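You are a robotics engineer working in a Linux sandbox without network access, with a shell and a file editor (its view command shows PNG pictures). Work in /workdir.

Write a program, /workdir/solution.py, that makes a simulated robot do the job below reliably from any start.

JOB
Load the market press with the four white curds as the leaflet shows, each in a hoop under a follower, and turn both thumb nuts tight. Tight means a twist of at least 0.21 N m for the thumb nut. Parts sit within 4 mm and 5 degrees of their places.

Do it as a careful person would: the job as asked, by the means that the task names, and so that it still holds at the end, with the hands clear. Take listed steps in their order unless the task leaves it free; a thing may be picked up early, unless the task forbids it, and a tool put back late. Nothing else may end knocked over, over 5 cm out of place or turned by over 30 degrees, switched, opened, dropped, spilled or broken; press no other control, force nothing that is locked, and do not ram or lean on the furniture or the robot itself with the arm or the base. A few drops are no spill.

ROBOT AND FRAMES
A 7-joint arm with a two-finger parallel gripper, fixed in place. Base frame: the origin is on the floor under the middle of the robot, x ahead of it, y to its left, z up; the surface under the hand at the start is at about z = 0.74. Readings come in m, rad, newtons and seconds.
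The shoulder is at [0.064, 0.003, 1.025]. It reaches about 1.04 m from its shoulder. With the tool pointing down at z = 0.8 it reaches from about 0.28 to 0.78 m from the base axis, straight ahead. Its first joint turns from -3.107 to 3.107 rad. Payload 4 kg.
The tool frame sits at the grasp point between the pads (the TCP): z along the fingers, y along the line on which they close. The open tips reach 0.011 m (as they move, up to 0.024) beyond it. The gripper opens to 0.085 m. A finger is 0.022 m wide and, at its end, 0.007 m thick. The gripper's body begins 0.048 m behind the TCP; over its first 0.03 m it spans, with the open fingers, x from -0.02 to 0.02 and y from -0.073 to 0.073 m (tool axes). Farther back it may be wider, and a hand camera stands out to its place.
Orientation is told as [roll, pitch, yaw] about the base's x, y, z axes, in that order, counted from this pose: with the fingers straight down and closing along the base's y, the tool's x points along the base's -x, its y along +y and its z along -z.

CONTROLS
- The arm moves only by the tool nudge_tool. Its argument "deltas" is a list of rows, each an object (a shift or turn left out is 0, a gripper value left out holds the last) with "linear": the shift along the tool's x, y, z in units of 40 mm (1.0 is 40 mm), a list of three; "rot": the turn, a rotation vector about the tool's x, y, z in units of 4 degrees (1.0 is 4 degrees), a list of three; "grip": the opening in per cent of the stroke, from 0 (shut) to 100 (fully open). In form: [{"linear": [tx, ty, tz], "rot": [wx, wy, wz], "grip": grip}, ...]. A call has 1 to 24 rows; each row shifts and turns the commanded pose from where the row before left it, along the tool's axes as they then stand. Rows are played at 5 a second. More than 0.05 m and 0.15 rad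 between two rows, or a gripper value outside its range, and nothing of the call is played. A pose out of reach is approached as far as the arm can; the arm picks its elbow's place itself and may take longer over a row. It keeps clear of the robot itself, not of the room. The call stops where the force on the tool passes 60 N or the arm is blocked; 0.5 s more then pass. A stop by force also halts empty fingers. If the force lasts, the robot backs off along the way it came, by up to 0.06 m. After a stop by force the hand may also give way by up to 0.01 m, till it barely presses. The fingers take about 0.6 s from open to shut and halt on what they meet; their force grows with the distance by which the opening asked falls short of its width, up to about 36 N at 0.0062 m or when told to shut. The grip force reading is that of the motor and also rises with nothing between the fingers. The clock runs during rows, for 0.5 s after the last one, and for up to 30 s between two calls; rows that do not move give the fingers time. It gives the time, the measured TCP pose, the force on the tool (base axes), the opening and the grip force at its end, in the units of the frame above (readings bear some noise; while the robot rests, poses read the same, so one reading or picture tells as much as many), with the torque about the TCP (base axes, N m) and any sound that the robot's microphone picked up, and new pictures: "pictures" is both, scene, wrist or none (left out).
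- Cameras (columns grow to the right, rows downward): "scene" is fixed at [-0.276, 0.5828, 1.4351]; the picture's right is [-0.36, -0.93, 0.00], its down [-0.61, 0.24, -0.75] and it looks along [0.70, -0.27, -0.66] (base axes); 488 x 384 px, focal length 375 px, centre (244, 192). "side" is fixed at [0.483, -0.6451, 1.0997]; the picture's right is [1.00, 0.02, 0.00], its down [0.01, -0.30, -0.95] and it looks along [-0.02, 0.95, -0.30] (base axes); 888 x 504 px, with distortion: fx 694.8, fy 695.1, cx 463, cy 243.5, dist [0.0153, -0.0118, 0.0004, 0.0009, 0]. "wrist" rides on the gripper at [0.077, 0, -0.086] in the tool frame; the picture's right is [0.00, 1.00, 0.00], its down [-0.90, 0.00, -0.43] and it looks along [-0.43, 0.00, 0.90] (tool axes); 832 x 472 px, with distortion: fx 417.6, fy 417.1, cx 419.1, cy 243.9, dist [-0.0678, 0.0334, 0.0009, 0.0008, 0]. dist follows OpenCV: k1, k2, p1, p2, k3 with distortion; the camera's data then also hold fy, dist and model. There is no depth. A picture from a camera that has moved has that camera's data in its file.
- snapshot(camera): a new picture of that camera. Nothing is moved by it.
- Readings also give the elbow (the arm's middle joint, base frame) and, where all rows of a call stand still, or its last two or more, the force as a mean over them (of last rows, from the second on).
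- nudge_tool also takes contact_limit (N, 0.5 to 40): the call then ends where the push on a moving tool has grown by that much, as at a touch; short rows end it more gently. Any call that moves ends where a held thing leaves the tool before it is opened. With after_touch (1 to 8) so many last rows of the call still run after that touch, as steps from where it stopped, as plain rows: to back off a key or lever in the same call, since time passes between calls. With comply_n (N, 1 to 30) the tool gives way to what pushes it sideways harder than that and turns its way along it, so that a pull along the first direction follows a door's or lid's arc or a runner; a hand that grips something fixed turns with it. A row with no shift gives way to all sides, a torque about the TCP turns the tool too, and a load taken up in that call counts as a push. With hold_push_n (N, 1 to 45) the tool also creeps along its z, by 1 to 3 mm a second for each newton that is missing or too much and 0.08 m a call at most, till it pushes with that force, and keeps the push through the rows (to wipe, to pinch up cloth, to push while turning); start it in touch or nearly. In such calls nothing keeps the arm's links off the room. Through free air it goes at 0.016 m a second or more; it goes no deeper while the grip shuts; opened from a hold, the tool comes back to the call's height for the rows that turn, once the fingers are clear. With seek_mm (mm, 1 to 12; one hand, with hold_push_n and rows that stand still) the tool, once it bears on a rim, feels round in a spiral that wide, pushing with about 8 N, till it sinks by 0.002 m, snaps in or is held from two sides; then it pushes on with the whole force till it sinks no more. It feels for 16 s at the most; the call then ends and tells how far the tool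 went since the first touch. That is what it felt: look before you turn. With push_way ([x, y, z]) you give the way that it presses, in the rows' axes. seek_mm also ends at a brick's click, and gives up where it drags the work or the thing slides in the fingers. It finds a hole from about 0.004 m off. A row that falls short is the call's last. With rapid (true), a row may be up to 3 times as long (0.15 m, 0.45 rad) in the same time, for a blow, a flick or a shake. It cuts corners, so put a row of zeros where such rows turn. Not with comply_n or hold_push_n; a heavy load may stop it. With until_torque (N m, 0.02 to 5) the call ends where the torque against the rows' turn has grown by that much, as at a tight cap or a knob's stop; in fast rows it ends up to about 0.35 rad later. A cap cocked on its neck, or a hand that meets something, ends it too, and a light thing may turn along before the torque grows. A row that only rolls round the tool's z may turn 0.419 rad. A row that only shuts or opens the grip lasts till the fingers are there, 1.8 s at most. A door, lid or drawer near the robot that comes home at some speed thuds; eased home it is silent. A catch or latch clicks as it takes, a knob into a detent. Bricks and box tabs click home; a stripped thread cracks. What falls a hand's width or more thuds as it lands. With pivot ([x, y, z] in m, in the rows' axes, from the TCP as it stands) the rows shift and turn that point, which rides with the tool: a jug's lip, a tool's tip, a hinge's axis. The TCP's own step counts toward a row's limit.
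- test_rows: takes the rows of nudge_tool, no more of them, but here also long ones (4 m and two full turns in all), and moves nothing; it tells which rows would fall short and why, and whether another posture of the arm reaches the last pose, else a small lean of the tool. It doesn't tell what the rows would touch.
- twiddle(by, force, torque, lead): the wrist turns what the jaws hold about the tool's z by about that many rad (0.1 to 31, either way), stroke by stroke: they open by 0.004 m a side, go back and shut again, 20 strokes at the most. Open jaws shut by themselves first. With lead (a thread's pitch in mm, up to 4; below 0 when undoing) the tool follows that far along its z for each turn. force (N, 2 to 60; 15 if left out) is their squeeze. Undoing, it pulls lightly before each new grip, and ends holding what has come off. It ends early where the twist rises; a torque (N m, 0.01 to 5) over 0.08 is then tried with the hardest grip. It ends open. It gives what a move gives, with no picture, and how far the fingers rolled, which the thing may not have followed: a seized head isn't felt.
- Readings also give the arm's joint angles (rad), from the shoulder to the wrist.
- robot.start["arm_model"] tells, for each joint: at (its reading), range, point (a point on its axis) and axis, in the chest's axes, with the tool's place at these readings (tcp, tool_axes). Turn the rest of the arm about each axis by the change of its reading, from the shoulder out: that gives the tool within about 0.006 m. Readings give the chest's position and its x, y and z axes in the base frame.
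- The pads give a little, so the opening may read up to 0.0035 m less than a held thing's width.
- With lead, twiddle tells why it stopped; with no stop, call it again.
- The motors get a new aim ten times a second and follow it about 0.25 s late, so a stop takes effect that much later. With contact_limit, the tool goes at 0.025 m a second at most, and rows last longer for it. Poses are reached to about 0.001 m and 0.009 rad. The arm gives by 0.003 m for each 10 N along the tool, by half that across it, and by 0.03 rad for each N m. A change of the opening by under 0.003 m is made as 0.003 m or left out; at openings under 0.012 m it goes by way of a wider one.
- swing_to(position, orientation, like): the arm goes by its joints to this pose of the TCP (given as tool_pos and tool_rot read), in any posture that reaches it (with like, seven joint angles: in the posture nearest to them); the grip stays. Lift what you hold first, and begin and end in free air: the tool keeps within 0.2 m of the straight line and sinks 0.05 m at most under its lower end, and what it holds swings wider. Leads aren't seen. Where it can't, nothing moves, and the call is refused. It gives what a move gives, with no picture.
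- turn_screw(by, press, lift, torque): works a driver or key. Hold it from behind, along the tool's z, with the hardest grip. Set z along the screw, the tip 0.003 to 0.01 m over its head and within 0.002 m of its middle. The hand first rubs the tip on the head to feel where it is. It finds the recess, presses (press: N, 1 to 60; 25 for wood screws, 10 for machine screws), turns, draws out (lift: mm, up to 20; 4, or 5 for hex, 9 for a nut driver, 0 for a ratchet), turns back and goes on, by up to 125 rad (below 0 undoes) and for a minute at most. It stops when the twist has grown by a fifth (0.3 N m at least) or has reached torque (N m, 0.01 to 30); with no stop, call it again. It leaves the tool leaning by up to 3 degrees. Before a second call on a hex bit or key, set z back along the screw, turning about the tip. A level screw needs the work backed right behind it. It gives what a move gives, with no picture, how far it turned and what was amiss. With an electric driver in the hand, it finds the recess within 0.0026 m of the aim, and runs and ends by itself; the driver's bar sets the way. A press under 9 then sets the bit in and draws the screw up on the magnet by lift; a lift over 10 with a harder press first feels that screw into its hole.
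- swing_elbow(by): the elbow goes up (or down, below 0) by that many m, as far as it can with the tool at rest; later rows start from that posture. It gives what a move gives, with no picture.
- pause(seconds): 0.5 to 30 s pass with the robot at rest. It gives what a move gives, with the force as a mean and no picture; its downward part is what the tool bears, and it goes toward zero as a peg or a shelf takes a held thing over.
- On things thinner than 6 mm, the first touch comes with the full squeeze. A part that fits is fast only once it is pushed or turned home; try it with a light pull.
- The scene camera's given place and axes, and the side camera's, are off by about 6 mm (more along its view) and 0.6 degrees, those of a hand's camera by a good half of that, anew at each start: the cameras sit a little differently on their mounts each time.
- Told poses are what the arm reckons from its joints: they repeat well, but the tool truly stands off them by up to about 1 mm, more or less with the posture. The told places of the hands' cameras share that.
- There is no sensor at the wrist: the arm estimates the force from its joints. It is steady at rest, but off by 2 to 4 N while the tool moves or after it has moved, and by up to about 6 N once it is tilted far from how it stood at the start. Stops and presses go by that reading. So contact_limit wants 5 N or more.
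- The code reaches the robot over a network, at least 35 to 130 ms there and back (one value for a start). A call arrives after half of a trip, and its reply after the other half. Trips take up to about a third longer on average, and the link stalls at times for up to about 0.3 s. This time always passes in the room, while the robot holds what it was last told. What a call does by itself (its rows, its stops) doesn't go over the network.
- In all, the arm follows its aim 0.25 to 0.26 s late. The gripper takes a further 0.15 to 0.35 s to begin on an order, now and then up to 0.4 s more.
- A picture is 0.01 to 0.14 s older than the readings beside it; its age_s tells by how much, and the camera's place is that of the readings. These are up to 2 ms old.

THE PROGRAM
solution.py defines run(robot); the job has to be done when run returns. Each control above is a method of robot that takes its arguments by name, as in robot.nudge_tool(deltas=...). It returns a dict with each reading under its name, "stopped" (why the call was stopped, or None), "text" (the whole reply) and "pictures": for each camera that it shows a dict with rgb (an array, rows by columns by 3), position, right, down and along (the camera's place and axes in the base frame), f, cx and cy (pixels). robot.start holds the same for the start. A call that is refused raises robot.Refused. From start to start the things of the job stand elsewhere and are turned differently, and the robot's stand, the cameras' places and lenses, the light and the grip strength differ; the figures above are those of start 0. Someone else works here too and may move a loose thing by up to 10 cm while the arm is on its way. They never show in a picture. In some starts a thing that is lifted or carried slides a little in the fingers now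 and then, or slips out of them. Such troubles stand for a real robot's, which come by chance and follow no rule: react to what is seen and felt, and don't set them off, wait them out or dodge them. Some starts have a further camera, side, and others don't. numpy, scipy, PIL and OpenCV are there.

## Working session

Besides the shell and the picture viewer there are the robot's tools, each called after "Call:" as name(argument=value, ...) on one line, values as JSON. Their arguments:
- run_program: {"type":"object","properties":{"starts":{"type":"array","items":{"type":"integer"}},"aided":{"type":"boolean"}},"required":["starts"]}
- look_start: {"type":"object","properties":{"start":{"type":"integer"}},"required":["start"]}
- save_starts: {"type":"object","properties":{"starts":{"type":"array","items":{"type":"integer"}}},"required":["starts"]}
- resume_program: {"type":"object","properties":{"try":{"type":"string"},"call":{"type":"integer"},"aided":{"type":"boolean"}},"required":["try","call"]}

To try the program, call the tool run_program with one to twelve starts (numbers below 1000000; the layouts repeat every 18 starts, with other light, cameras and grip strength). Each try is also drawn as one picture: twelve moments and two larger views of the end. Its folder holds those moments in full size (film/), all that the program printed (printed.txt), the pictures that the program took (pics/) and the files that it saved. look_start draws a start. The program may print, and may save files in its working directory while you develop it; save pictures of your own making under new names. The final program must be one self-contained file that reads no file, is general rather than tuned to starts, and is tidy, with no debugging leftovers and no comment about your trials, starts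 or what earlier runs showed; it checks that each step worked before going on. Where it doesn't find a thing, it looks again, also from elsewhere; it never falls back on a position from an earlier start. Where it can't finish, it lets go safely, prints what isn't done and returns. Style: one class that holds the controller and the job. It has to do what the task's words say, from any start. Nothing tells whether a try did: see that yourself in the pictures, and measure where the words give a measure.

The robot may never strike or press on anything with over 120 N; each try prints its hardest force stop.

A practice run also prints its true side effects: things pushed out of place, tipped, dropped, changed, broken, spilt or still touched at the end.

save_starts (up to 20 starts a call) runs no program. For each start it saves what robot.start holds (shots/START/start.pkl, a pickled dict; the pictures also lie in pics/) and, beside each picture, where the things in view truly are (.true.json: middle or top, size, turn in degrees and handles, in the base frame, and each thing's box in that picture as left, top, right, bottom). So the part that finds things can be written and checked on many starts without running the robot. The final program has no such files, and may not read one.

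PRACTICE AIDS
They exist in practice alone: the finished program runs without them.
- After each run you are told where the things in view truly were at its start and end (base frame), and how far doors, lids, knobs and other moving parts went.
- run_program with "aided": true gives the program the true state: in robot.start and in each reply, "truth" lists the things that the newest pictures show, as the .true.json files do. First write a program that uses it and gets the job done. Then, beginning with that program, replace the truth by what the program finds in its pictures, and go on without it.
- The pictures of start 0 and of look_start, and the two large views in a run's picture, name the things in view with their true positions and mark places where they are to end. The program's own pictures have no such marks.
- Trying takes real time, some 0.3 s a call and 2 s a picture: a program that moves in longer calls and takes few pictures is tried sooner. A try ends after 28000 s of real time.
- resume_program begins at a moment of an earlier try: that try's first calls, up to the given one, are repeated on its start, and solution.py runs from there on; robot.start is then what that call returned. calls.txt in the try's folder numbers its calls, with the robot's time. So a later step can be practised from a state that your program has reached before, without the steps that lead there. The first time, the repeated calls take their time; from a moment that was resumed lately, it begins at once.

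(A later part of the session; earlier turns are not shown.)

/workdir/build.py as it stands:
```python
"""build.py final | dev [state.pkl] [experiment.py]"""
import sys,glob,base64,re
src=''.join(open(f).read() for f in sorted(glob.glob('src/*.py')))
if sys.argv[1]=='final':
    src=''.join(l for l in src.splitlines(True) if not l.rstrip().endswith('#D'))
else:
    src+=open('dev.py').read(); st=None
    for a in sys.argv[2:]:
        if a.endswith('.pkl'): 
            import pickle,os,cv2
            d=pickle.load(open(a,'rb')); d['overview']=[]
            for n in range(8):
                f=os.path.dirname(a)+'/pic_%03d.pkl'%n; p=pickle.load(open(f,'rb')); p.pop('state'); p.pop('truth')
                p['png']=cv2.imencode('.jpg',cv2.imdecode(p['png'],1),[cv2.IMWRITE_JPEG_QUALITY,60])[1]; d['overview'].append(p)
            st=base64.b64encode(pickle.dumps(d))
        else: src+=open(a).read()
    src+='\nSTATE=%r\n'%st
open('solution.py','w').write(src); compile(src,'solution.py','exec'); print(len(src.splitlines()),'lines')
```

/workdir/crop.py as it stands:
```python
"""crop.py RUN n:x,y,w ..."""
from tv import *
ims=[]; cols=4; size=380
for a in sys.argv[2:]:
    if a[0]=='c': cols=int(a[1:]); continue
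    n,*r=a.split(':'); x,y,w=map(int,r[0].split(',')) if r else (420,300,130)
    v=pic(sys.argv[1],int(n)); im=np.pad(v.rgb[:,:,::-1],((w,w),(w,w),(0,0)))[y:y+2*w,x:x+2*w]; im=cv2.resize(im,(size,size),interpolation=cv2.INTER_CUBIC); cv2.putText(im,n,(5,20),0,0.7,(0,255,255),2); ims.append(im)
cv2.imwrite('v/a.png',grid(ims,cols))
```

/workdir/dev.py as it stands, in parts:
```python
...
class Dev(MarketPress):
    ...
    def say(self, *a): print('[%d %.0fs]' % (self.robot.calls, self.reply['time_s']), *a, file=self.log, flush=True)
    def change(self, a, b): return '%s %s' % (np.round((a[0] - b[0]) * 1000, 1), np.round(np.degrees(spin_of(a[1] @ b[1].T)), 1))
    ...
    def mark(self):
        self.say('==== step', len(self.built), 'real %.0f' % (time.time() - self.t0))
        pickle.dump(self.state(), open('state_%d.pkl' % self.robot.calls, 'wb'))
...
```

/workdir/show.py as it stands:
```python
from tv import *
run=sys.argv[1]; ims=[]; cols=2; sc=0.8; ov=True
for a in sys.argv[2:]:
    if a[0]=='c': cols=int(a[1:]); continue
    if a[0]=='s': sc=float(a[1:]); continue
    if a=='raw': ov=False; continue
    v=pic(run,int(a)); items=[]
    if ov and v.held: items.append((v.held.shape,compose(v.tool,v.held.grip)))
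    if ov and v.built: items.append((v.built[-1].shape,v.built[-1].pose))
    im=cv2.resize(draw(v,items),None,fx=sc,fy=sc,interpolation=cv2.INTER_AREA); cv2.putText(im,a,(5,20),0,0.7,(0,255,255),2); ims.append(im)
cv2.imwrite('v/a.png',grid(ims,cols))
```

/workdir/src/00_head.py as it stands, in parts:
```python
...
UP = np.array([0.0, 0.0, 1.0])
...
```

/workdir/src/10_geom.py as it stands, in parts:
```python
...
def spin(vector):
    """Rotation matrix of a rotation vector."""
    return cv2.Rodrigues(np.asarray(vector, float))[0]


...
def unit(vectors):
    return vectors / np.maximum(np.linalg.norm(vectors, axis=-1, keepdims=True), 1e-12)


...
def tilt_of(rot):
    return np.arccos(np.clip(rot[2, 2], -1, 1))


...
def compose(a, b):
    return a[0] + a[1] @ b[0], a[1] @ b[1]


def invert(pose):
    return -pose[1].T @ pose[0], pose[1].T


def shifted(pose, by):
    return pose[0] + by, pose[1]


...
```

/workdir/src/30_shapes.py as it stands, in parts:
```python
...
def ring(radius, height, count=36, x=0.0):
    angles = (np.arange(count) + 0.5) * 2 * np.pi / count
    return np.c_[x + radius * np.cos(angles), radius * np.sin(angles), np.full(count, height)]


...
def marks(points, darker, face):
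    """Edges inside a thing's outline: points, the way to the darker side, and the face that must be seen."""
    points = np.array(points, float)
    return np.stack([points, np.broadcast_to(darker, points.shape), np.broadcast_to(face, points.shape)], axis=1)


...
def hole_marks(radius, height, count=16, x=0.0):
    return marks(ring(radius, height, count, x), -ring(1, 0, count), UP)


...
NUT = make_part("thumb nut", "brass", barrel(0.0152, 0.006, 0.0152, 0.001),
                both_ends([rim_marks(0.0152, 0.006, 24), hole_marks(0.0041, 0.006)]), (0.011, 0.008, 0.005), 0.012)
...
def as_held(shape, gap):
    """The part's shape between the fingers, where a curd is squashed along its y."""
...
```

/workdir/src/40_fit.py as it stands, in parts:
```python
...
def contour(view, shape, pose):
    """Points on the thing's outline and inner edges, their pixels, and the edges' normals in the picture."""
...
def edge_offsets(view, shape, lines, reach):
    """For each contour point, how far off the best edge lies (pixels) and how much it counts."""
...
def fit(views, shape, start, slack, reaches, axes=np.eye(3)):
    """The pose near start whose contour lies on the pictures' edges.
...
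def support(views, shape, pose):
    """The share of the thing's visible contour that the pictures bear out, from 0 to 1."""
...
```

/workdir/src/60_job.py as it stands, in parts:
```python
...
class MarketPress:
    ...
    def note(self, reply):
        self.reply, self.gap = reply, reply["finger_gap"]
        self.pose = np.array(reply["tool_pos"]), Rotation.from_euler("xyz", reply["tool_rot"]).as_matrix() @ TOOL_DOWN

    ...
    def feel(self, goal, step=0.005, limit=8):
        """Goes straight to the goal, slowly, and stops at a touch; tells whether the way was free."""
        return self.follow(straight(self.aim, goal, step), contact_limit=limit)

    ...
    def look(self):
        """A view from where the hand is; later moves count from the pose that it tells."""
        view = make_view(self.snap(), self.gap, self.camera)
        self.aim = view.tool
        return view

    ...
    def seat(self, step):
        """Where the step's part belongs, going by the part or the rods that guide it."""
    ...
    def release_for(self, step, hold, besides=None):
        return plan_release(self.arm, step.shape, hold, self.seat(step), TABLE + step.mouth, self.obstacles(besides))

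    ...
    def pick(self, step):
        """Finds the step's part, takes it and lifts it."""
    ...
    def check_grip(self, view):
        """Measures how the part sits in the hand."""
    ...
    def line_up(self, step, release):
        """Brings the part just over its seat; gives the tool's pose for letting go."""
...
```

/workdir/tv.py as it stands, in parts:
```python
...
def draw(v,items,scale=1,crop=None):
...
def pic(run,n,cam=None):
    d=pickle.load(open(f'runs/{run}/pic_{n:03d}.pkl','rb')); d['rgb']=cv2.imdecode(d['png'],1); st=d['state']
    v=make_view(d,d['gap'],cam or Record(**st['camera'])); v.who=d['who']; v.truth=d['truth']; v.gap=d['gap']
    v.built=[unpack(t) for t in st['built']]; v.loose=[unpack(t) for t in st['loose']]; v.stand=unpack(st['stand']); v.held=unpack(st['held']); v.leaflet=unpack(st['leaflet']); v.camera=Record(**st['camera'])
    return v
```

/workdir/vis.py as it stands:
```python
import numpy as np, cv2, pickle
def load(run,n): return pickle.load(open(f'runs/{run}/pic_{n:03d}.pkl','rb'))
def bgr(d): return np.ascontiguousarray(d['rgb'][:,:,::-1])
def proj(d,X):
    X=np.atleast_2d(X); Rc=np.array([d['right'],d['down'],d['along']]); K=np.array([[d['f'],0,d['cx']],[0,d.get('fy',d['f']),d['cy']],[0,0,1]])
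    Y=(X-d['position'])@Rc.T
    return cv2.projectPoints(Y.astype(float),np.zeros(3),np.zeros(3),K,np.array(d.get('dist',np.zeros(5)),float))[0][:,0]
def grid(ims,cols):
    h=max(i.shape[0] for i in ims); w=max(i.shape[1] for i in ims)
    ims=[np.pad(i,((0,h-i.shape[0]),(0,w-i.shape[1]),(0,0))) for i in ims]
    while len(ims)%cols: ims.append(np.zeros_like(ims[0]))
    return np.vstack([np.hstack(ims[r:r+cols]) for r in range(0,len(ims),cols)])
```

```bash
cd /workdir && grep -h "RESULT\|Error" runs/013*/log.txt | cut -d' ' -f4- | sort
```

```text
V1 t0 42.0/2/1.2 42.4/2/1.1 42.4/2/1.2 42.0/2/1.2 41.6/2/1.2 42.4/1/1.0 [103] 42.0/2/1.0 42.0/1/1.0 41.6/2/1.2 42.4/1/1.2 42.0/2/1.0 42.0/2/1.0 [103] 41.6/2/1.0 42.4/1/1.2 42.4/2/1.0 42.0/2/1.0 41.6/2/1.2 42.4/2/1.0 [103] 42.4/2/1.0 42.0/1/1.3 42.0/2/1.2 42.4/2/1.2 42.0/2/1.2 42.0/2/1.0 [103] 42.0/2/1.0 42.4/1/1.0 42.0/2/1.2 42.4/1/1.6 42.4/1/1.3 40.8/2/1.3 [97] 42.0/1/1.3 42.4/1/1.4 35.6/10/1.4>43.2 41.2/1/1.3 42.4/1/1.4 41.2/1/1.4 [97]
V1 t0 42.5/2/1.2 41.9/2/1.0 42.5/2/1.1 41.9/2/1.3 41.9/2/1.2 42.5/2/0.9 [103] 41.9/2/1.1 42.5/2/1.2 41.9/1/1.2>42.5 41.9/2/1.2 42.5/2/1.2 41.9/1/1.1 [99] 42.5/2/1.2 41.9/2/1.1>42.5 41.9/2/1.2 42.5/1/1.2 41.9/2/1.2 42.5/1/1.0 [99] 42.5/1/1.0 41.9/2/1.2 42.5/2/1.1 41.9/2/1.1 42.5/1/1.0 42.5/2/1.0>41.9 [103] 42.8/1/1.8 40.0/4/1.2>52.0 42.5/1/1.3 37.3/18/1.3>42.5 42.5/1/1.2 40.9/2/1.2 [96] 41.9/1/1.2 42.5/1/1.2 42.5/1/1.3 52.0/0/1.4>43.2 41.9/1/1.3 42.5/1/1.3 [96]
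V2 t0 41.2/5/1.3>44.5 43.6/2/1.2 40.9/4/1.2>52.7 43.2/1/1.0 43.6/2/1.3 43.2/1/1.2 [103] 43.2/1/1.2 43.6/1/1.2 42.8/1/1.3 43.2/1/1.2 43.2/0/1.2 37.6/14/1.3>43.6 [98] 43.2/1/1.2 43.2/1/1.2 43.6/1/1.3 41.6/2/1.3 41.9/2/1.2 43.2/1/1.2 [98] 43.6/1/1.2 40.3/2/1.2>43.9 41.9/1/1.3 43.2/1/1.2 43.6/1/1.2 41.6/2/1.2 [98] 41.9/1/1.2 43.2/1/1.3 43.6/1/1.4 41.6/2/1.3 41.9/1/1.3 43.2/1/1.3 [98] 43.6/0/1.3 41.9/2/1.2 43.2/0/1.2 43.2/1/1.3 43.6/0/1.3 41.6/2/1.2 [98]
V2 t0 43.6/1/1.3 41.2/0/1.3>44.5 43.2/1/1.4 42.8/2/1.4 43.2/1/1.3 43.6/1/1.3 [103] 42.4/2/1.3 43.6/1/1.3 42.4/2/1.3 43.6/1/1.3 36.8/9/1.3>43.6 42.4/1/1.4 [98] 43.6/0/1.3 37.2/10/1.3>43.6 36.4/8/1.3>43.2 36.4/9/1.3>43.6 47.2/0/1.3>43.6 52.8/0/1.3>43.9 [98] 43.2/1/1.4 43.6/0/1.3 44.5/0/1.3 36.4/10/1.4>42.8 43.6/1/1.3 36.4/9/1.4>43.2 [98] 43.9/0/1.3 43.2/1/1.3 43.2/1/1.3 43.6/1/1.4 36.4/9/1.4>44.5 43.6/1/1.3 [98] 42.8/1/1.3 43.2/1/1.3 43.6/1/1.3 41.6/1/1.3 43.6/0/1.3 43.2/0/1.3 [98]
V3 t0 41.2/2/1.6 41.2/2/1.7 41.9/2/2.1 41.2/2/1.6 41.2/2/1.4 41.9/2/1.9 [103] 41.2/2/1.8 41.2/2/1.7 41.2/2/1.4 41.2/3/1.9 41.9/2/1.6 41.9/1/1.7 [103] 41.2/2/2.0 41.2/2/1.6 41.6/2/1.8 41.9/1/1.7 41.2/3/1.6 41.2/3/1.6 [103] 41.2/3/1.9 41.2/2/1.6 41.2/2/1.7 41.2/3/1.6 41.2/2/1.6 41.2/3/1.7 [103] 41.2/3/1.8 41.9/2/1.7 41.9/2/1.6 41.9/2/1.6 41.9/2/1.7 41.9/2/1.3 [103] 41.9/2/2.0 41.9/2/1.6 41.9/2/1.5 41.6/2/1.4 41.6/2/1.6 41.9/2/1.5 [103]
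V3 t0 41.6/2/1.6 41.6/1/1.8 41.6/2/1.7 41.6/2/1.6 41.6/2/1.6 41.6/2/1.6 [99] 41.6/1/1.9 41.6/1/1.4 41.6/2/1.6 41.6/2/1.8 41.6/2/1.6 41.6/2/1.4 [103] 41.6/1/2.0 41.6/1/2.0 41.6/2/1.6 42.0/0/2.4 41.6/1/1.6 41.6/1/1.4 [96] 42.0/1/2.0 40.8/3/1.6 41.6/1/2.0 41.6/1/1.6 40.8/8/1.6>50.8 42.0/1/1.6 [96] 40.4/2/1.9 40.8/2/1.7 42.0/0/1.6 40.8/3/1.6 41.6/1/1.8 42.0/1/1.6 [96] 40.8/1/2.0 42.0/1/1.6 40.8/2/1.6 42.0/1/1.6 40.8/2/1.7>40.0 40.8/2/1.4 [96]
V4 t0 42.8/1/1.2 41.6/3/1.1 41.9/5/1.0 42.5/0/1.2 42.5/1/1.4 42.5/0/0.9 [94] 42.8/1/1.2 41.9/1/1.1 41.9/1/1.1 41.9/1/0.9>42.5 42.5/0/1.0 42.5/0/1.0 [94] 42.8/1/1.2 42.8/1/1.2 41.9/1/1.1 41.9/1/0.9 42.5/0/1.2 42.5/0/1.2 [94] 42.5/0/1.1 40.3/1/1.4 40.9/2/1.0>40.3 42.8/1/1.2 42.8/1/1.1 41.9/0/1.1 [94] 41.9/1/1.1 42.5/1/1.1 42.5/0/1.2 42.5/0/1.0 42.8/0/1.1 41.9/0/1.1 [94] 41.9/0/1.0 41.9/1/1.1 42.5/1/1.1 42.5/0/1.2 40.3/2/1.4 42.8/0/1.0 [94]
V4 t0 42.8/2/1.2 42.4/2/1.4 42.8/2/1.2 42.4/3/1.0 42.4/2/1.0 42.4/2/2.2 [103] 41.6/19/2.2>42.8 41.6/2/1.2 42.0/0/2.0 38.4/16/1.1>42.0 51.6/0/1.9>42.4 42.4/1/1.0 [95] 42.4/0/1.8 42.4/0/2.0 42.0/0/1.2 42.4/1/1.0 42.0/0/2.0 41.2/3/1.0>40.4 [95] 43.6/0/1.9 38.0/15/1.0>42.0 42.8/0/1.2 42.0/0/2.1 42.8/1/1.4 43.6/0/1.8 [95] 42.8/1/1.3 42.0/0/1.2 42.4/1/1.2 42.8/1/1.4 42.0/1/1.2 42.4/0/1.2 [95] 42.8/0/1.2 42.8/1/1.2 42.0/1/1.0 42.4/1/1.2 42.8/1/1.2 42.0/1/1.2 [95]
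```

```bash
cd /workdir
ls runs/010_start1/state* | tail -20 | tr '\n' ' '; cat > e_nut.py <<'E'
def EXPERIMENT(job):
    r=job.robot; step=job.steps[15]
    job.pick(step); job.mark()
    release=job.release_for(step,invert(job.held.grip)); tool=job.line_up(step,release); job.mark()
    free=job.feel(shifted(tool,-0.008*UP),0.001,6); job.say('touch',free,job.change(job.pose,tool),job.reply['ft_force'],job.reply['text'][:150])
    job.check_grip(job.look()); job.say('z',job.change(job.aim,tool),job.reply['ft_force']); job.mark()
    job.held=None
    for by in (3.14,6.28,6.28):
        job.note(r.twiddle(by=by,lead=1.25,torque=0.3)); job.say('TW',job.reply['text'][:420].replace('\n',' | '),job.change(job.pose,tool))
        v=job.look()
        p=fit([v],NUT,compose(v.tool,(np.array([0,0,0.018]),v.tool[1].T)),(0.003,0.003,0.01,0.1,0.1,0.01),(30,30,20,12,8,5,3,3))
        job.say('nut',p[0]*1000,np.degrees(tilt_of(p[1])),support([v],NUT,p),v.tool[0]*1000,job.seat(step)[0]*1000)
E
python3 build.py dev runs/010_start1/state_640.pkl e_nut.py
```

```text
runs/010_start1/state_120.pkl runs/010_start1/state_158.pkl runs/010_start1/state_198.pkl runs/010_start1/state_236.pkl runs/010_start1/state_26.pkl runs/010_start1/state_275.pkl runs/010_start1/state_313.pkl runs/010_start1/state_368.pkl runs/010_start1/state_407.pkl runs/010_start1/state_445.pkl runs/010_start1/state_484.pkl runs/010_start1/state_522.pkl runs/010_start1/state_561.pkl runs/010_start1/state_599.pkl runs/010_start1/state_640.pkl runs/010_start1/state_69.pkl 1398 lines
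```

Call:
resume_program(try="010_start1", call=640, aided=true)

```text
start 1: the program ran to its end; ended at 907 s after 43 calls; force stops 0; side effects: none; picture: runs/014_start1/film.png
truly, at the start (base frame, m): press stand middle [0.43, 0.305, 0.85], turned -130.0 degrees; drain plank middle [0.67, 0.041, 0.76], turned 37.0 degrees; cheese hoop middle [0.22, 0.674, 0.773], turned -82.0 degrees; white curd middle [0.617, -0.082, 0.769], turned 36.0 degrees; wooden follower middle [0.396, 0.539, 0.765], turned 89.0 degrees; cheese hoop middle [0.191, 0.549, 0.777], turned -38.0 degrees; white curd middle [0.58, 0.095, 0.769], turned -53.0 degrees; wooden follower middle [0.329, 0.44, 0.765], turned -38.0 degrees; drain plank middle [0.789, 0.026, 0.76], turned -138.0 degrees; cheese hoop middle [0.335, 0.589, 0.777], turned -132.0 degrees; white curd middle [0.642, 0.142, 0.769], turned -53.0 degrees; wooden follower middle [0.281, 0.356, 0.765], turned 65.0 degrees; cheese hoop middle [0.088, 0.513, 0.773], turned -144.0 degrees; white curd middle [0.508, 0.073, 0.769], turned 146.0 degrees; wooden follower middle [0.206, 0.427, 0.765], turned -38.0 degrees; pressing bar middle [0.161, 0.371, 0.76], turned -38.0 degrees
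truly, at the end (base frame, m): press stand middle [0.43, 0.305, 0.85], turned -130.0 degrees; drain plank middle [0.431, 0.307, 0.759], turned 49.0 degrees; cheese hoop middle [0.457, 0.338, 0.878], turned -123.0 degrees; white curd middle [0.403, 0.273, 0.876], turned 87.0 degrees; wooden follower middle [0.404, 0.275, 0.91], turned 67.0 degrees; cheese hoop middle [0.403, 0.274, 0.878], turned -131.0 degrees; white curd middle [0.458, 0.338, 0.788], turned 27.0 degrees; wooden follower middle [0.403, 0.274, 0.822], turned -90.0 degrees; drain plank middle [0.43, 0.306, 0.847], turned -130.0 degrees; cheese hoop middle [0.404, 0.275, 0.79], turned 147.0 degrees; white curd middle [0.456, 0.338, 0.876], turned -23.0 degrees; wooden follower middle [0.458, 0.338, 0.822], turned 95.0 degrees; cheese hoop middle [0.458, 0.338, 0.79], turned -106.0 degrees; white curd middle [0.403, 0.275, 0.788], turned 143.0 degrees; wooden follower middle [0.457, 0.338, 0.91], turned -68.0 degrees; pressing bar middle [0.431, 0.306, 0.935], turned -130.0 degrees
```

```bash
cd /workdir && cut -c1-520 runs/014*/log.txt | grep -v "seen"
```

```text
[643 837s] pic 0
[646 841s] pic 1
[646 841s] grasp thumb nut 0.01 0.05 0.054400000000000004 [ 1.246  0.627  0.779 -0.031 -0.     0.   ] [0.    0.    0.019] [0. 0. 0.]
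[648 846s] grip 0.0544 0.0553 0.1
[650 847s] pic 2
[650 847s] close [ 0.1 -0.2  0.1] [-0. -0. -0.] 0.83 0.64
[654 853s] pic 3
[654 853s] between [ 0.1 -0.7 -0.5] [ 0.5 -0.2 -0. ] 0.82
[655 855s] grip 0.0184 0.0295 37.7
[658 857s] pic 4
[658 857s] in hand [-4.6  0.3  4. ] [-0. -1. -0.] 0.99 [-4.564  0.275 22.843] 0.0295
[658 857s] ==== step 15 real 31
[658 857s] release 0.0 0.05 0.0007 [ 0.644  0.387  0.993  0.045  0.001 -0.017]
[661 862s] pic 5
[664 866s] pic 6
[664 866s] in hand [-0.  -0.1 -0.1] [ 0.1 -0.8  0. ] 0.9 [-4.608  0.211 22.787] 0.0295
[664 866s] stand [ 0.6 -0.7 -0.1] [ 0. -0.  0.] 0.86
[664 866s] error [-75.7  91.8 -46.9] [ 0.6 -0.5  0.1]
[667 868s] pic 7
[667 868s] in hand [-0.1  0.   0.1] [ 0.  -0.1  0. ] 0.89 [-4.677  0.227 22.842] 0.0295
[667 868s] stand [-1.   0.9 -0. ] [ 0.  -0.   0.7] 0.85
[667 868s] error [  0.5  -0.1 -13.1] [-0.1 -0.5 -0.1]
[670 871s] pic 8
[670 871s] in hand [ 0.2 -0.  -0.2] [0.1 0.1 0. ] 0.91 [-4.451  0.218 22.596] 0.0295
[670 871s] stand [ 0.  0. -0.] [ 0.  0. -0.] 0.85
[670 871s] error [-0.5 -0.5  0.3] [-0.4  0.1 -0.1]
[671 872s] ==== step 15 real 58
[672 876s] halt stopped in row 16: the force on the tool changed by as much as was asked; the commanded pose now lies on the row's line, as far along as the tool got [0.3 0.5 3.9] [-0.1 -0.2  0. ] [-0.8, 1.1, 1.7] 0.0295
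[672 876s] touch False [ 0.3  0.5 -4.1] [-0.1 -0.2  0. ] [-0.8, 1.1, 1.7] time_s: 875.5
tool_pos: [0.37, 0.2318, 0.989]
tool_rot: [0.007, 0.033, -2.452]
ft_force: [-0.8, 1.1, 1.7]
ft_torque: [-0.2, -0.29, 0.02]
finger_gap: 0
[674 876s] pic 9
[674 876s] in hand [ 0.3  0.  -0.4] [0.  0.3 0. ] 0.91 [-4.116  0.246 22.241] 0.0295
[674 876s] z [ 0.3 -0.3 -4.3] [-0.1 -0.2  0.1] [-0.9, 1.5, 1.4]
[674 876s] ==== step 15 real 68
[675 900s] TW time_s: 899.5 | tool_pos: [0.3698, 0.2317, 0.9889] | tool_rot: [0.016, 0.026, -2.281] | ft_force: [-1.1, 1.2, 0.0] | mean force: [-1.16, 1.02, 0.0] | ft_torque: [-0.07, -0.28, 0.05] | finger_gap: 0.0 | grasp_force: 19.7 | joint angles: [0.644, 0.227, -0.002, 1.792, 0.01, 1.093, 0.209] | elbow: [0.1389, 0.053, 1.435] | chest position: [0.0002, -0.0, 1.0248] | chest axes: [[1.0, 0.0, 0.0], [0.0, 1.0, 0.0], [0.0, 0.0, 1.0]] | heard: thud | finge [ 0.1  0.4 -4.2] [-0.8 -0.3  9.8]
[677 901s] pic 10
[677 901s] nut [369.962 231.147 972.112] 0.06874438534956165 0.047755875 [369.694 231.043 988.691] [366.993 228.68  969.662]
[678 903s] TW time_s: 902.8 | tool_pos: [0.3698, 0.2317, 0.9889] | tool_rot: [0.016, 0.026, -2.281] | ft_force: [-1.1, 1.2, 0.0] | mean force: [-1.16, 1.07, 0.02] | ft_torque: [-0.1, -0.26, 0.08] | finger_gap: 0.0 | grasp_force: 19.3 | joint angles: [0.644, 0.227, -0.002, 1.792, 0.01, 1.093, 0.209] | elbow: [0.1389, 0.053, 1.435] | chest position: [0.0002, -0.0, 1.0248] | chest axes: [[1.0, 0.0, 0.0], [0.0, 1.0, 0.0], [0.0, 0.0, 1.0]] | fingers rolled: 0 [ 0.1  0.4 -4.2] [-0.8 -0.3  9.8]
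[680 904s] pic 11
[680 904s] nut [369.865 231.223 972.142] 0.08814168601437171 0.04994815 [369.694 231.043 988.691] [366.993 228.68  969.662]
[681 906s] TW time_s: 906.1 | tool_pos: [0.3698, 0.2316, 0.9889] | tool_rot: [0.016, 0.026, -2.281] | ft_force: [-1.0, 1.0, 0.1] | mean force: [-1.14, 1.07, 0.01] | ft_torque: [-0.05, -0.26, 0.08] | finger_gap: 0.0 | grasp_force: 19.6 | joint angles: [0.644, 0.227, -0.002, 1.792, 0.01, 1.093, 0.209] | elbow: [0.1389, 0.053, 1.435] | chest position: [0.0002, -0.0, 1.0248] | chest axes: [[1.0, 0.0, 0.0], [0.0, 1.0, 0.0], [0.0, 0.0, 1.0]] | fingers rolled:  [ 0.1  0.3 -4.2] [-0.8 -0.3  9.8]
[683 907s] pic 12
[683 907s] nut [369.94  231.158 972.1  ] 0.0768965680716687 0.047132708 [369.691 231.034 988.698] [366.993 228.68  969.662]
[683 907s] end real 120
```

```bash
cd /workdir && python3 crop.py 014_start1 3:420,290,110 4:420,290,110 8:420,270,110 9:420,270,110 && cp v/a.png v/b.png && python3 show.py 014_start1 raw 7 10 c2 s0.9 && python3 -c "
import cv2,numpy as np
a=cv2.imread('v/b.png'); b=cv2.imread('v/a.png'); b=cv2.resize(b,(a.shape[1],int(b.shape[0]*a.shape[1]/b.shape[1]))); cv2.imwrite('v/a.png',np.vstack([a,b]))"
```

```text
(no output)
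```

View /workdir/v/a.png

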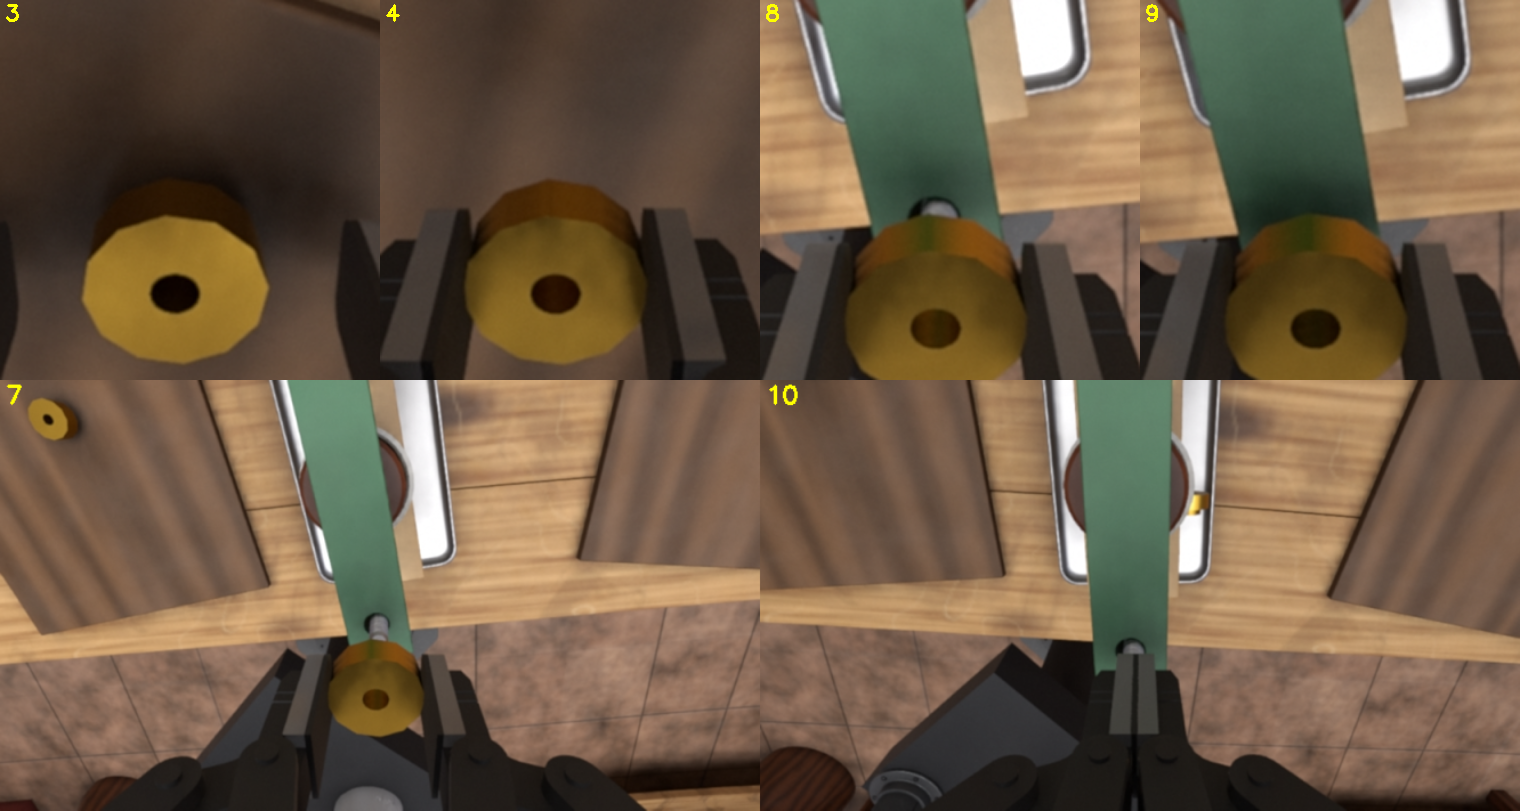

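```bash
cd /workdir && cat > t_nut.py <<'E'
from tv import *
R='014_start1'; V=[pic(R,n) for n in (0,1,2,3)]
th=[t for t in V[3].loose if t.shape is NUT]; th=min(th,key=lambda t:np.linalg.norm(t.pose[0]-V[3].tool[0])); print(th.pose[0]*1000)
def model(r,h,hole):
    return Record(**{**vars(NUT),'colour':None,'pieces':[np.r_[ring(r,h,12),ring(r,-h,12)]],'marks':np.concatenate([hole_marks(hole,h,24)]+[marks(np.concatenate([ring(r,h,12)*(1-a)+np.roll(ring(r,h,12),1,0)*a for a in (0.3,0.7)]),np.tile(unit(ring(1,0,12)+np.roll(ring(1,0,12),1,0)),(2,1)),np.tile(unit(ring(1,0.02,12)+np.roll(ring(1,0.02,12),1,0)),(2,1)))])})
res=[]
for r in (0.0148,0.015,0.0153,0.0155):
  for h in (0.005,0.0055,0.006):
    sh=model(r,h,0.004); best=None
    for yaw in (0,0.17,0.35):
        p=fit(V,sh,(th.pose[0],spin(yaw*UP)),(0.005,0.005,0.005,0.003,0.003,0.3),(8,5,3,3,3)); e=[]
        for v in V[2:]:
            m,w=edge_offsets(v,sh,contour(v,sh,p),3); e.append(np.sqrt((m*m*w).sum()/w.sum())); e.append(w.sum())
        if best is None or e[2]<best[0][2]: best=(e,p)
    res.append((best[0][2],r,h,sh,best[1])); print(r,h,np.round(best[0],2),best[1][0]*1000,'top',round((best[1][0][2]+h)*1000,1))
_,r,h,sh,p=min(res,key=lambda x:x[0]); v=pic(R,4); v5=pic(R,5)
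cv2.imwrite('v/a.png',grid([draw(V[3],[(sh,p)],3.5,250),draw(v,[(NUT,compose(v.tool,v5.held.grip))],3.5,250),draw(v,[(NUT,compose(v.tool,v.held.grip))],3.5,250)],3))
E
python3 t_nut.py
```

```text
[260.31 594.13 760.1 ]
0.0148 0.005 [ 1.18 46.46  1.01 32.48] [260.54 594.1  761.59] top 766.6
0.0148 0.0055 [ 1.1  46.37  1.04 35.5 ] [260.47 594.26 761.29] top 766.8
0.0148 0.006 [ 1.11 46.55  0.99 33.34] [260.38 594.04 760.5 ] top 766.5
0.015 0.005 [ 0.95 47.87  0.8  35.15] [260.46 594.12 761.45] top 766.5
0.015 0.0055 [ 0.97 47.8   0.71 35.92] [260.44 594.06 760.89] top 766.4
0.015 0.006 [ 1.   48.04  0.79 35.81] [260.41 594.04 760.39] top 766.4
0.0153 0.005 [ 0.73 47.26  0.56 34.95] [260.31 593.57 760.52] top 765.5
0.0153 0.0055 [ 0.75 46.98  0.52 35.48] [260.29 593.53 759.99] top 765.5
0.0153 0.006 [ 0.88 47.16  0.71 35.28] [260.31 593.58 759.54] top 765.5
0.0155 0.005 [ 0.7  47.2   0.66 35.18] [260.18 593.25 759.98] top 765.0
0.0155 0.0055 [ 0.73 47.36  0.64 35.12] [260.13 593.13 759.36] top 764.9
0.0155 0.006 [ 0.86 47.2   0.83 34.54] [260.15 593.24 758.98] top 765.0
```

View /workdir/v/a.png

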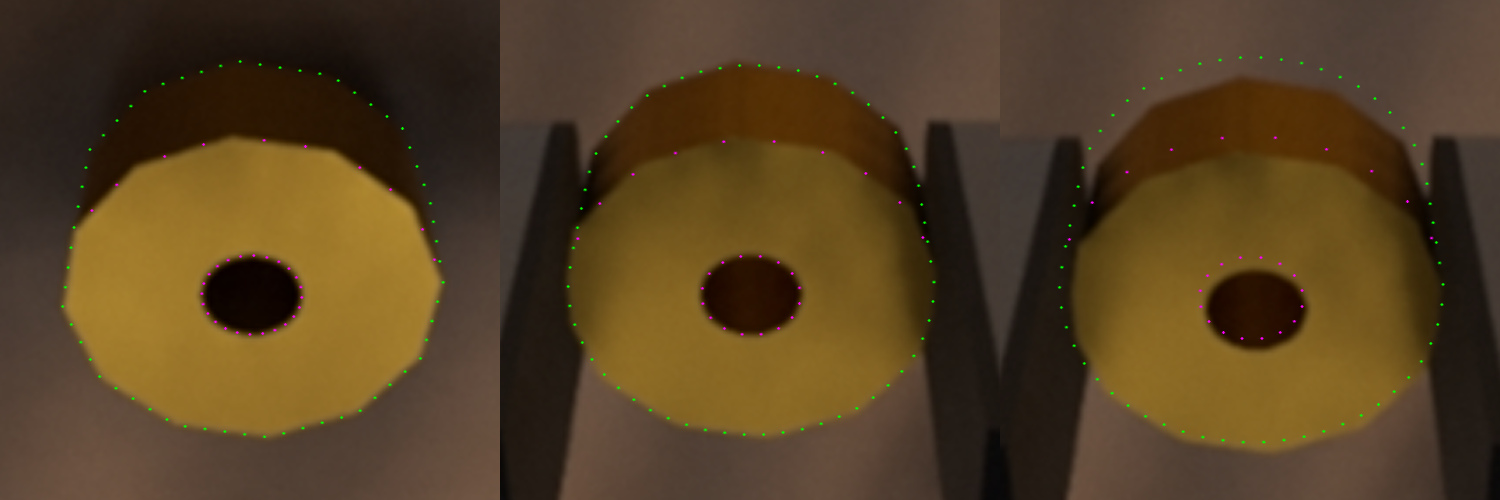

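```bash
cd /workdir && python3 - <<'E'
import re,glob,collections,numpy as np
first=collections.defaultdict(list); sup=collections.defaultdict(list)
for d in sorted(glob.glob('runs/010*')):
    name=None;k=0
    for l in open(d+'/log.txt'):
        if '] grasp ' in l: name=l.split()[3]; k=0
        m=re.search(r'\] pic (\d+)',l)
        if m: n=m.group(1)
        if 'in hand' in l:
            v=list(map(float,re.findall(r'-?\d+\.?\d*',l.split('in hand')[1])))
            sup[name].append(v[6])
            if k==0: first[name].append(v[:6])
            if v[6]>0.5 and (np.linalg.norm(v[:3])>(3 if k==0 else 1.8) or abs(v[4])>3): print(d[9:],name,'p'+n,k,v[:7])
            k+=1
        for key in ('guide','placed','between','close','stand'):
            if '] '+key+' ' in l: sup[key+' '+str(name)].append(float(l.split()[-1]))
for n,v in first.items(): print(n,'first median',np.median(v,0).round(1))
for n,v in sorted(sup.items()): print(n,np.percentile(v,[0,10,50]).round(2),end='; ')
E
```

```text
start0 curd p58 1 [-0.6, 0.1, 5.2, -1.0, -2.0, 0.0, 0.72]
start0 plank p92 1 [-0.0, -0.0, 4.7, -0.0, -4.4, -0.1, 0.94]
start0 follower p167 4 [-2.2, 0.1, 2.1, 0.0, -2.0, 0.0, 0.59]
start0 bar p176 1 [0.3, 0.2, 3.0, 0.0, 2.9, -0.1, 0.82]
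start1 follower p157 4 [-3.1, -0.1, 2.1, -0.1, 3.7, 0.0, 0.52]
start2 curd p74 4 [5.1, 0.3, -5.7, 1.0, -19.2, -0.1, 0.75]
start2 curd p76 6 [-5.1, -0.1, 4.7, 0.4, -0.7, -0.0, 0.76]
start2 curd p77 7 [-4.9, -0.0, 2.0, -0.1, -1.8, 0.0, 0.77]
start2 hoop p159 4 [-1.5, -0.0, 1.2, 0.2, -1.1, 0.0, 0.64]
start2 curd p181 4 [-1.9, -0.0, 1.4, 0.1, 6.2, 0.0, 0.67]
start2 follower p188 0 [-0.3, -0.0, -0.0, -0.0, -5.8, 0.0, 0.58]
start2 follower p189 1 [-0.6, 0.1, -0.3, 0.1, 5.8, 0.0, 0.55]
start2 follower p203 4 [-2.5, -0.1, 2.7, -0.0, -2.3, 0.0, 0.52]
start2 bar p212 1 [1.1, -0.0, 2.5, 0.0, 4.1, -0.1, 0.8]
start2 bar p213 2 [-0.4, 0.1, 4.1, 0.0, 2.6, 0.0, 0.85]
start5 curd p72 4 [7.1, -0.0, -6.1, -1.0, -16.0, -0.1, 0.73]
start5 curd p73 5 [-1.0, -0.0, 0.4, 0.3, -3.2, -0.0, 0.87]
start5 curd p82 4 [6.8, -0.2, -6.2, -0.1, -19.4, -0.1, 0.79]
plank first median [-0.2  0.3  0.4 -0.1 -0.4 -0.1]
hoop first median [-0.3  0.3  0.4  0.1  0.5  0. ]
curd first median [ 0.2  0.3 -0.   0.1  0.1  0. ]
follower first median [-0.5  0.3  0.4  0.  -0.2  0. ]
bar first median [ 0.1  0.2  0.9  0.  -0.1  0.1]
bar [0.77 0.78 0.84]; between bar [0.95 0.95 0.96]; between curd [0.28 0.55 0.81]; between follower [0.49 0.59 0.69]; between hoop [0.59 0.6  0.67]; between plank [0.96 0.98 0.99]; close bar [0.98 0.98 0.99]; close curd [0.08 0.54 0.89]; close follower [0.62 0.7  0.81]; close hoop [0.03 0.46 0.7 ]; close plank [1. 1. 1.]; curd [0.28 0.68 0.79]; follower [0.19 0.46 0.56]; guide curd [0.52 0.62 0.69]; guide follower [0.54 0.58 0.69]; guide hoop [0.42 0.69 0.9 ]; hoop [0.19 0.65 0.72]; placed bar [0.95 0.95 0.96]; placed curd [0.38 0.41 0.96]; placed follower [0.16 0.67 0.74]; placed hoop [0.19 0.63 0.74]; placed plank [0.07 0.68 0.94]; plank [0.21 0.91 0.95]; stand None [0.42 0.48 0.84]; stand bar [0.84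 0.84 0.91]; stand plank [0.86 0.86 0.88]; 
```

```bash
cd /workdir && awk '/\] pic 68$/,/\] pic 75$/' runs/010_start2/log.txt | grep -v "\] pic" | cut -c1-110; awk '/\] pic 77$/,/\] pic 82$/' runs/010_start5/log.txt | grep  "hand\|release\|error\|guide" | cut -c1-110; cat > crop.py <<'E'
"""crop.py [cN] [sSIZE] [ov] RUN n:x,y,w ..."""
from tv import *
ims=[]; cols=4; size=380; ov=False
for a in sys.argv[1:]:
    if a=='ov': ov=True; continue
    if a[0]=='c': cols=int(a[1:]); continue
    if a[0]=='s': size=int(a[1:]); continue
    if '_' in a: run=a; continue
    n,*r=a.split(':'); x,y,w=map(int,r[0].split(',')) if r else (420,280,140)
    v=pic(run,int(n)); items=[]
    if ov:
        nx=pic(run,int(n)+1)
        if v.held: h=nx.held or v.held; items.append((as_held(h.shape,v.gap),compose(v.tool,h.grip)))
        items+=[(t.shape,t.pose) for t in nx.built[-3:]]
    k=size/2/w; im=draw(v,items,k); x,y,w=int(x*k),int(y*k),size//2
    im=np.pad(im,((w,w),(w,w),(0,0)))[y:y+2*w,x:x+2*w].copy(); cv2.putText(im,n,(5,20),0,0.7,(0,255,255),2); ims.append(im)
cv2.imwrite('v/a.png',grid(ims,cols))
E
python3 crop.py ov 010_start2 72 73 74 202 010_start5 80 81 82 010_start0 167
```

```text
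[239 369s] close [-0.3  0.2 -0. ] [-0. -0.  0.] 0.99 0.97
[243 374s] between [-0.3  0.2 -0.1] [ 0.1 -0.  -0. ] 0.74
[244 376s] grip 0.041 0.0416 2.3
[247 379s] in hand [-0.7  0.3  0.5] [-0.3  0.2  0. ] 0.73 [-1.706  0.332 21.4  ] 0.0416
[247 379s] release 0.09 0.0182 0.0348 [-0.059  0.47   0.844 -1.09  -0.117 -0.067]
[250 384s] in hand [ 0.  -0.1 -0.1] [-0.7 -0.4 -0. ] 0.69 [-1.687  0.262 21.289] 0.0416
[250 384s] guide [-0.5  0.4 -0. ] [-0.  0.  0.] 0.76
[250 384s] error [  -0.9   -0.4 -161.9] [ 0.3 -0.9 -0.2]
[253 387s] in hand [ 0.  -0.1  0.2] [-0.1  0.7 -0. ] 0.79 [-1.677  0.139 21.44 ] 0.0416
[253 387s] guide [-0.3  0.9 -0. ] [-0.  -0.  -0.1] 0.67
[253 387s] error [ -0.4   0.2 -11.7] [0.7 0.3 0.1]
[256 390s] in hand [ 0.1  0.  -0.2] [ 0.1 -0.1 -0. ] 0.77 [-1.544  0.164 21.255] 0.0416
[256 390s] guide [-0.1  0.1 -0. ] [-0.  -0.  -0.1] 0.67
[256 390s] error [-0.1  0.2 -0.3] [-0.2  0.2  0.1]
[258 392s] lowered True [-0.8 -0.7 -1.3] [ 0.3 -0.2 -0.2] [-1.0, -0.8, -0.2]
[260 393s] in hand [ 5.1  0.3 -5.7] [  1.  -19.2  -0.1] 0.75 [ 3.602  0.422 15.527] 0.0416
[260 393s] above 5.7
[260 393s] MISHAP the curd caught on its way down
[282 424s] in hand [0.4 0.3 0.1] [0.1 0.2 0. ] 0.83 [-0.576  0.253 20.933] 0.0412
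[282 424s] release 0.14 0.0167 0.0356 [ 0.917  0.548  0.844 -0.774 -0.096 -0.095]
[285 430s] in hand [-0.2 -0.   0.1] [-0. -0.  0.] 0.91 [-0.735  0.221 21.014] 0.0412
[285 430s] guide [ 0.2  0.5 -0. ] [-0.  0. -0.] 0.74
[285 430s] error [  -0.1   -0.1 -162.8] [-0.1 -0.1  0. ]
[288 433s] in hand [0.1 0.  0.1] [-0.2  0.3  0.1] 0.82 [-0.644  0.231 21.126] 0.0412
[288 433s] guide [-0.7 -0.2 -0. ] [0. 0. 0.] 0.69
[288 433s] error [ -0.    0.2 -11.5] [ 0.   0.2 -0. ]
[291 436s] in hand [ 0.1  0.  -0.1] [0.  0.  0.1] 0.8 [-0.557  0.238 21.035] 0.0412
[291 436s] guide [-0.4 -0.2 -0. ] [ 0.  -0.   0.1] 0.69
[291 436s] error [-0.5  0.  -0.4] [-0.   0.3 -0. ]
```

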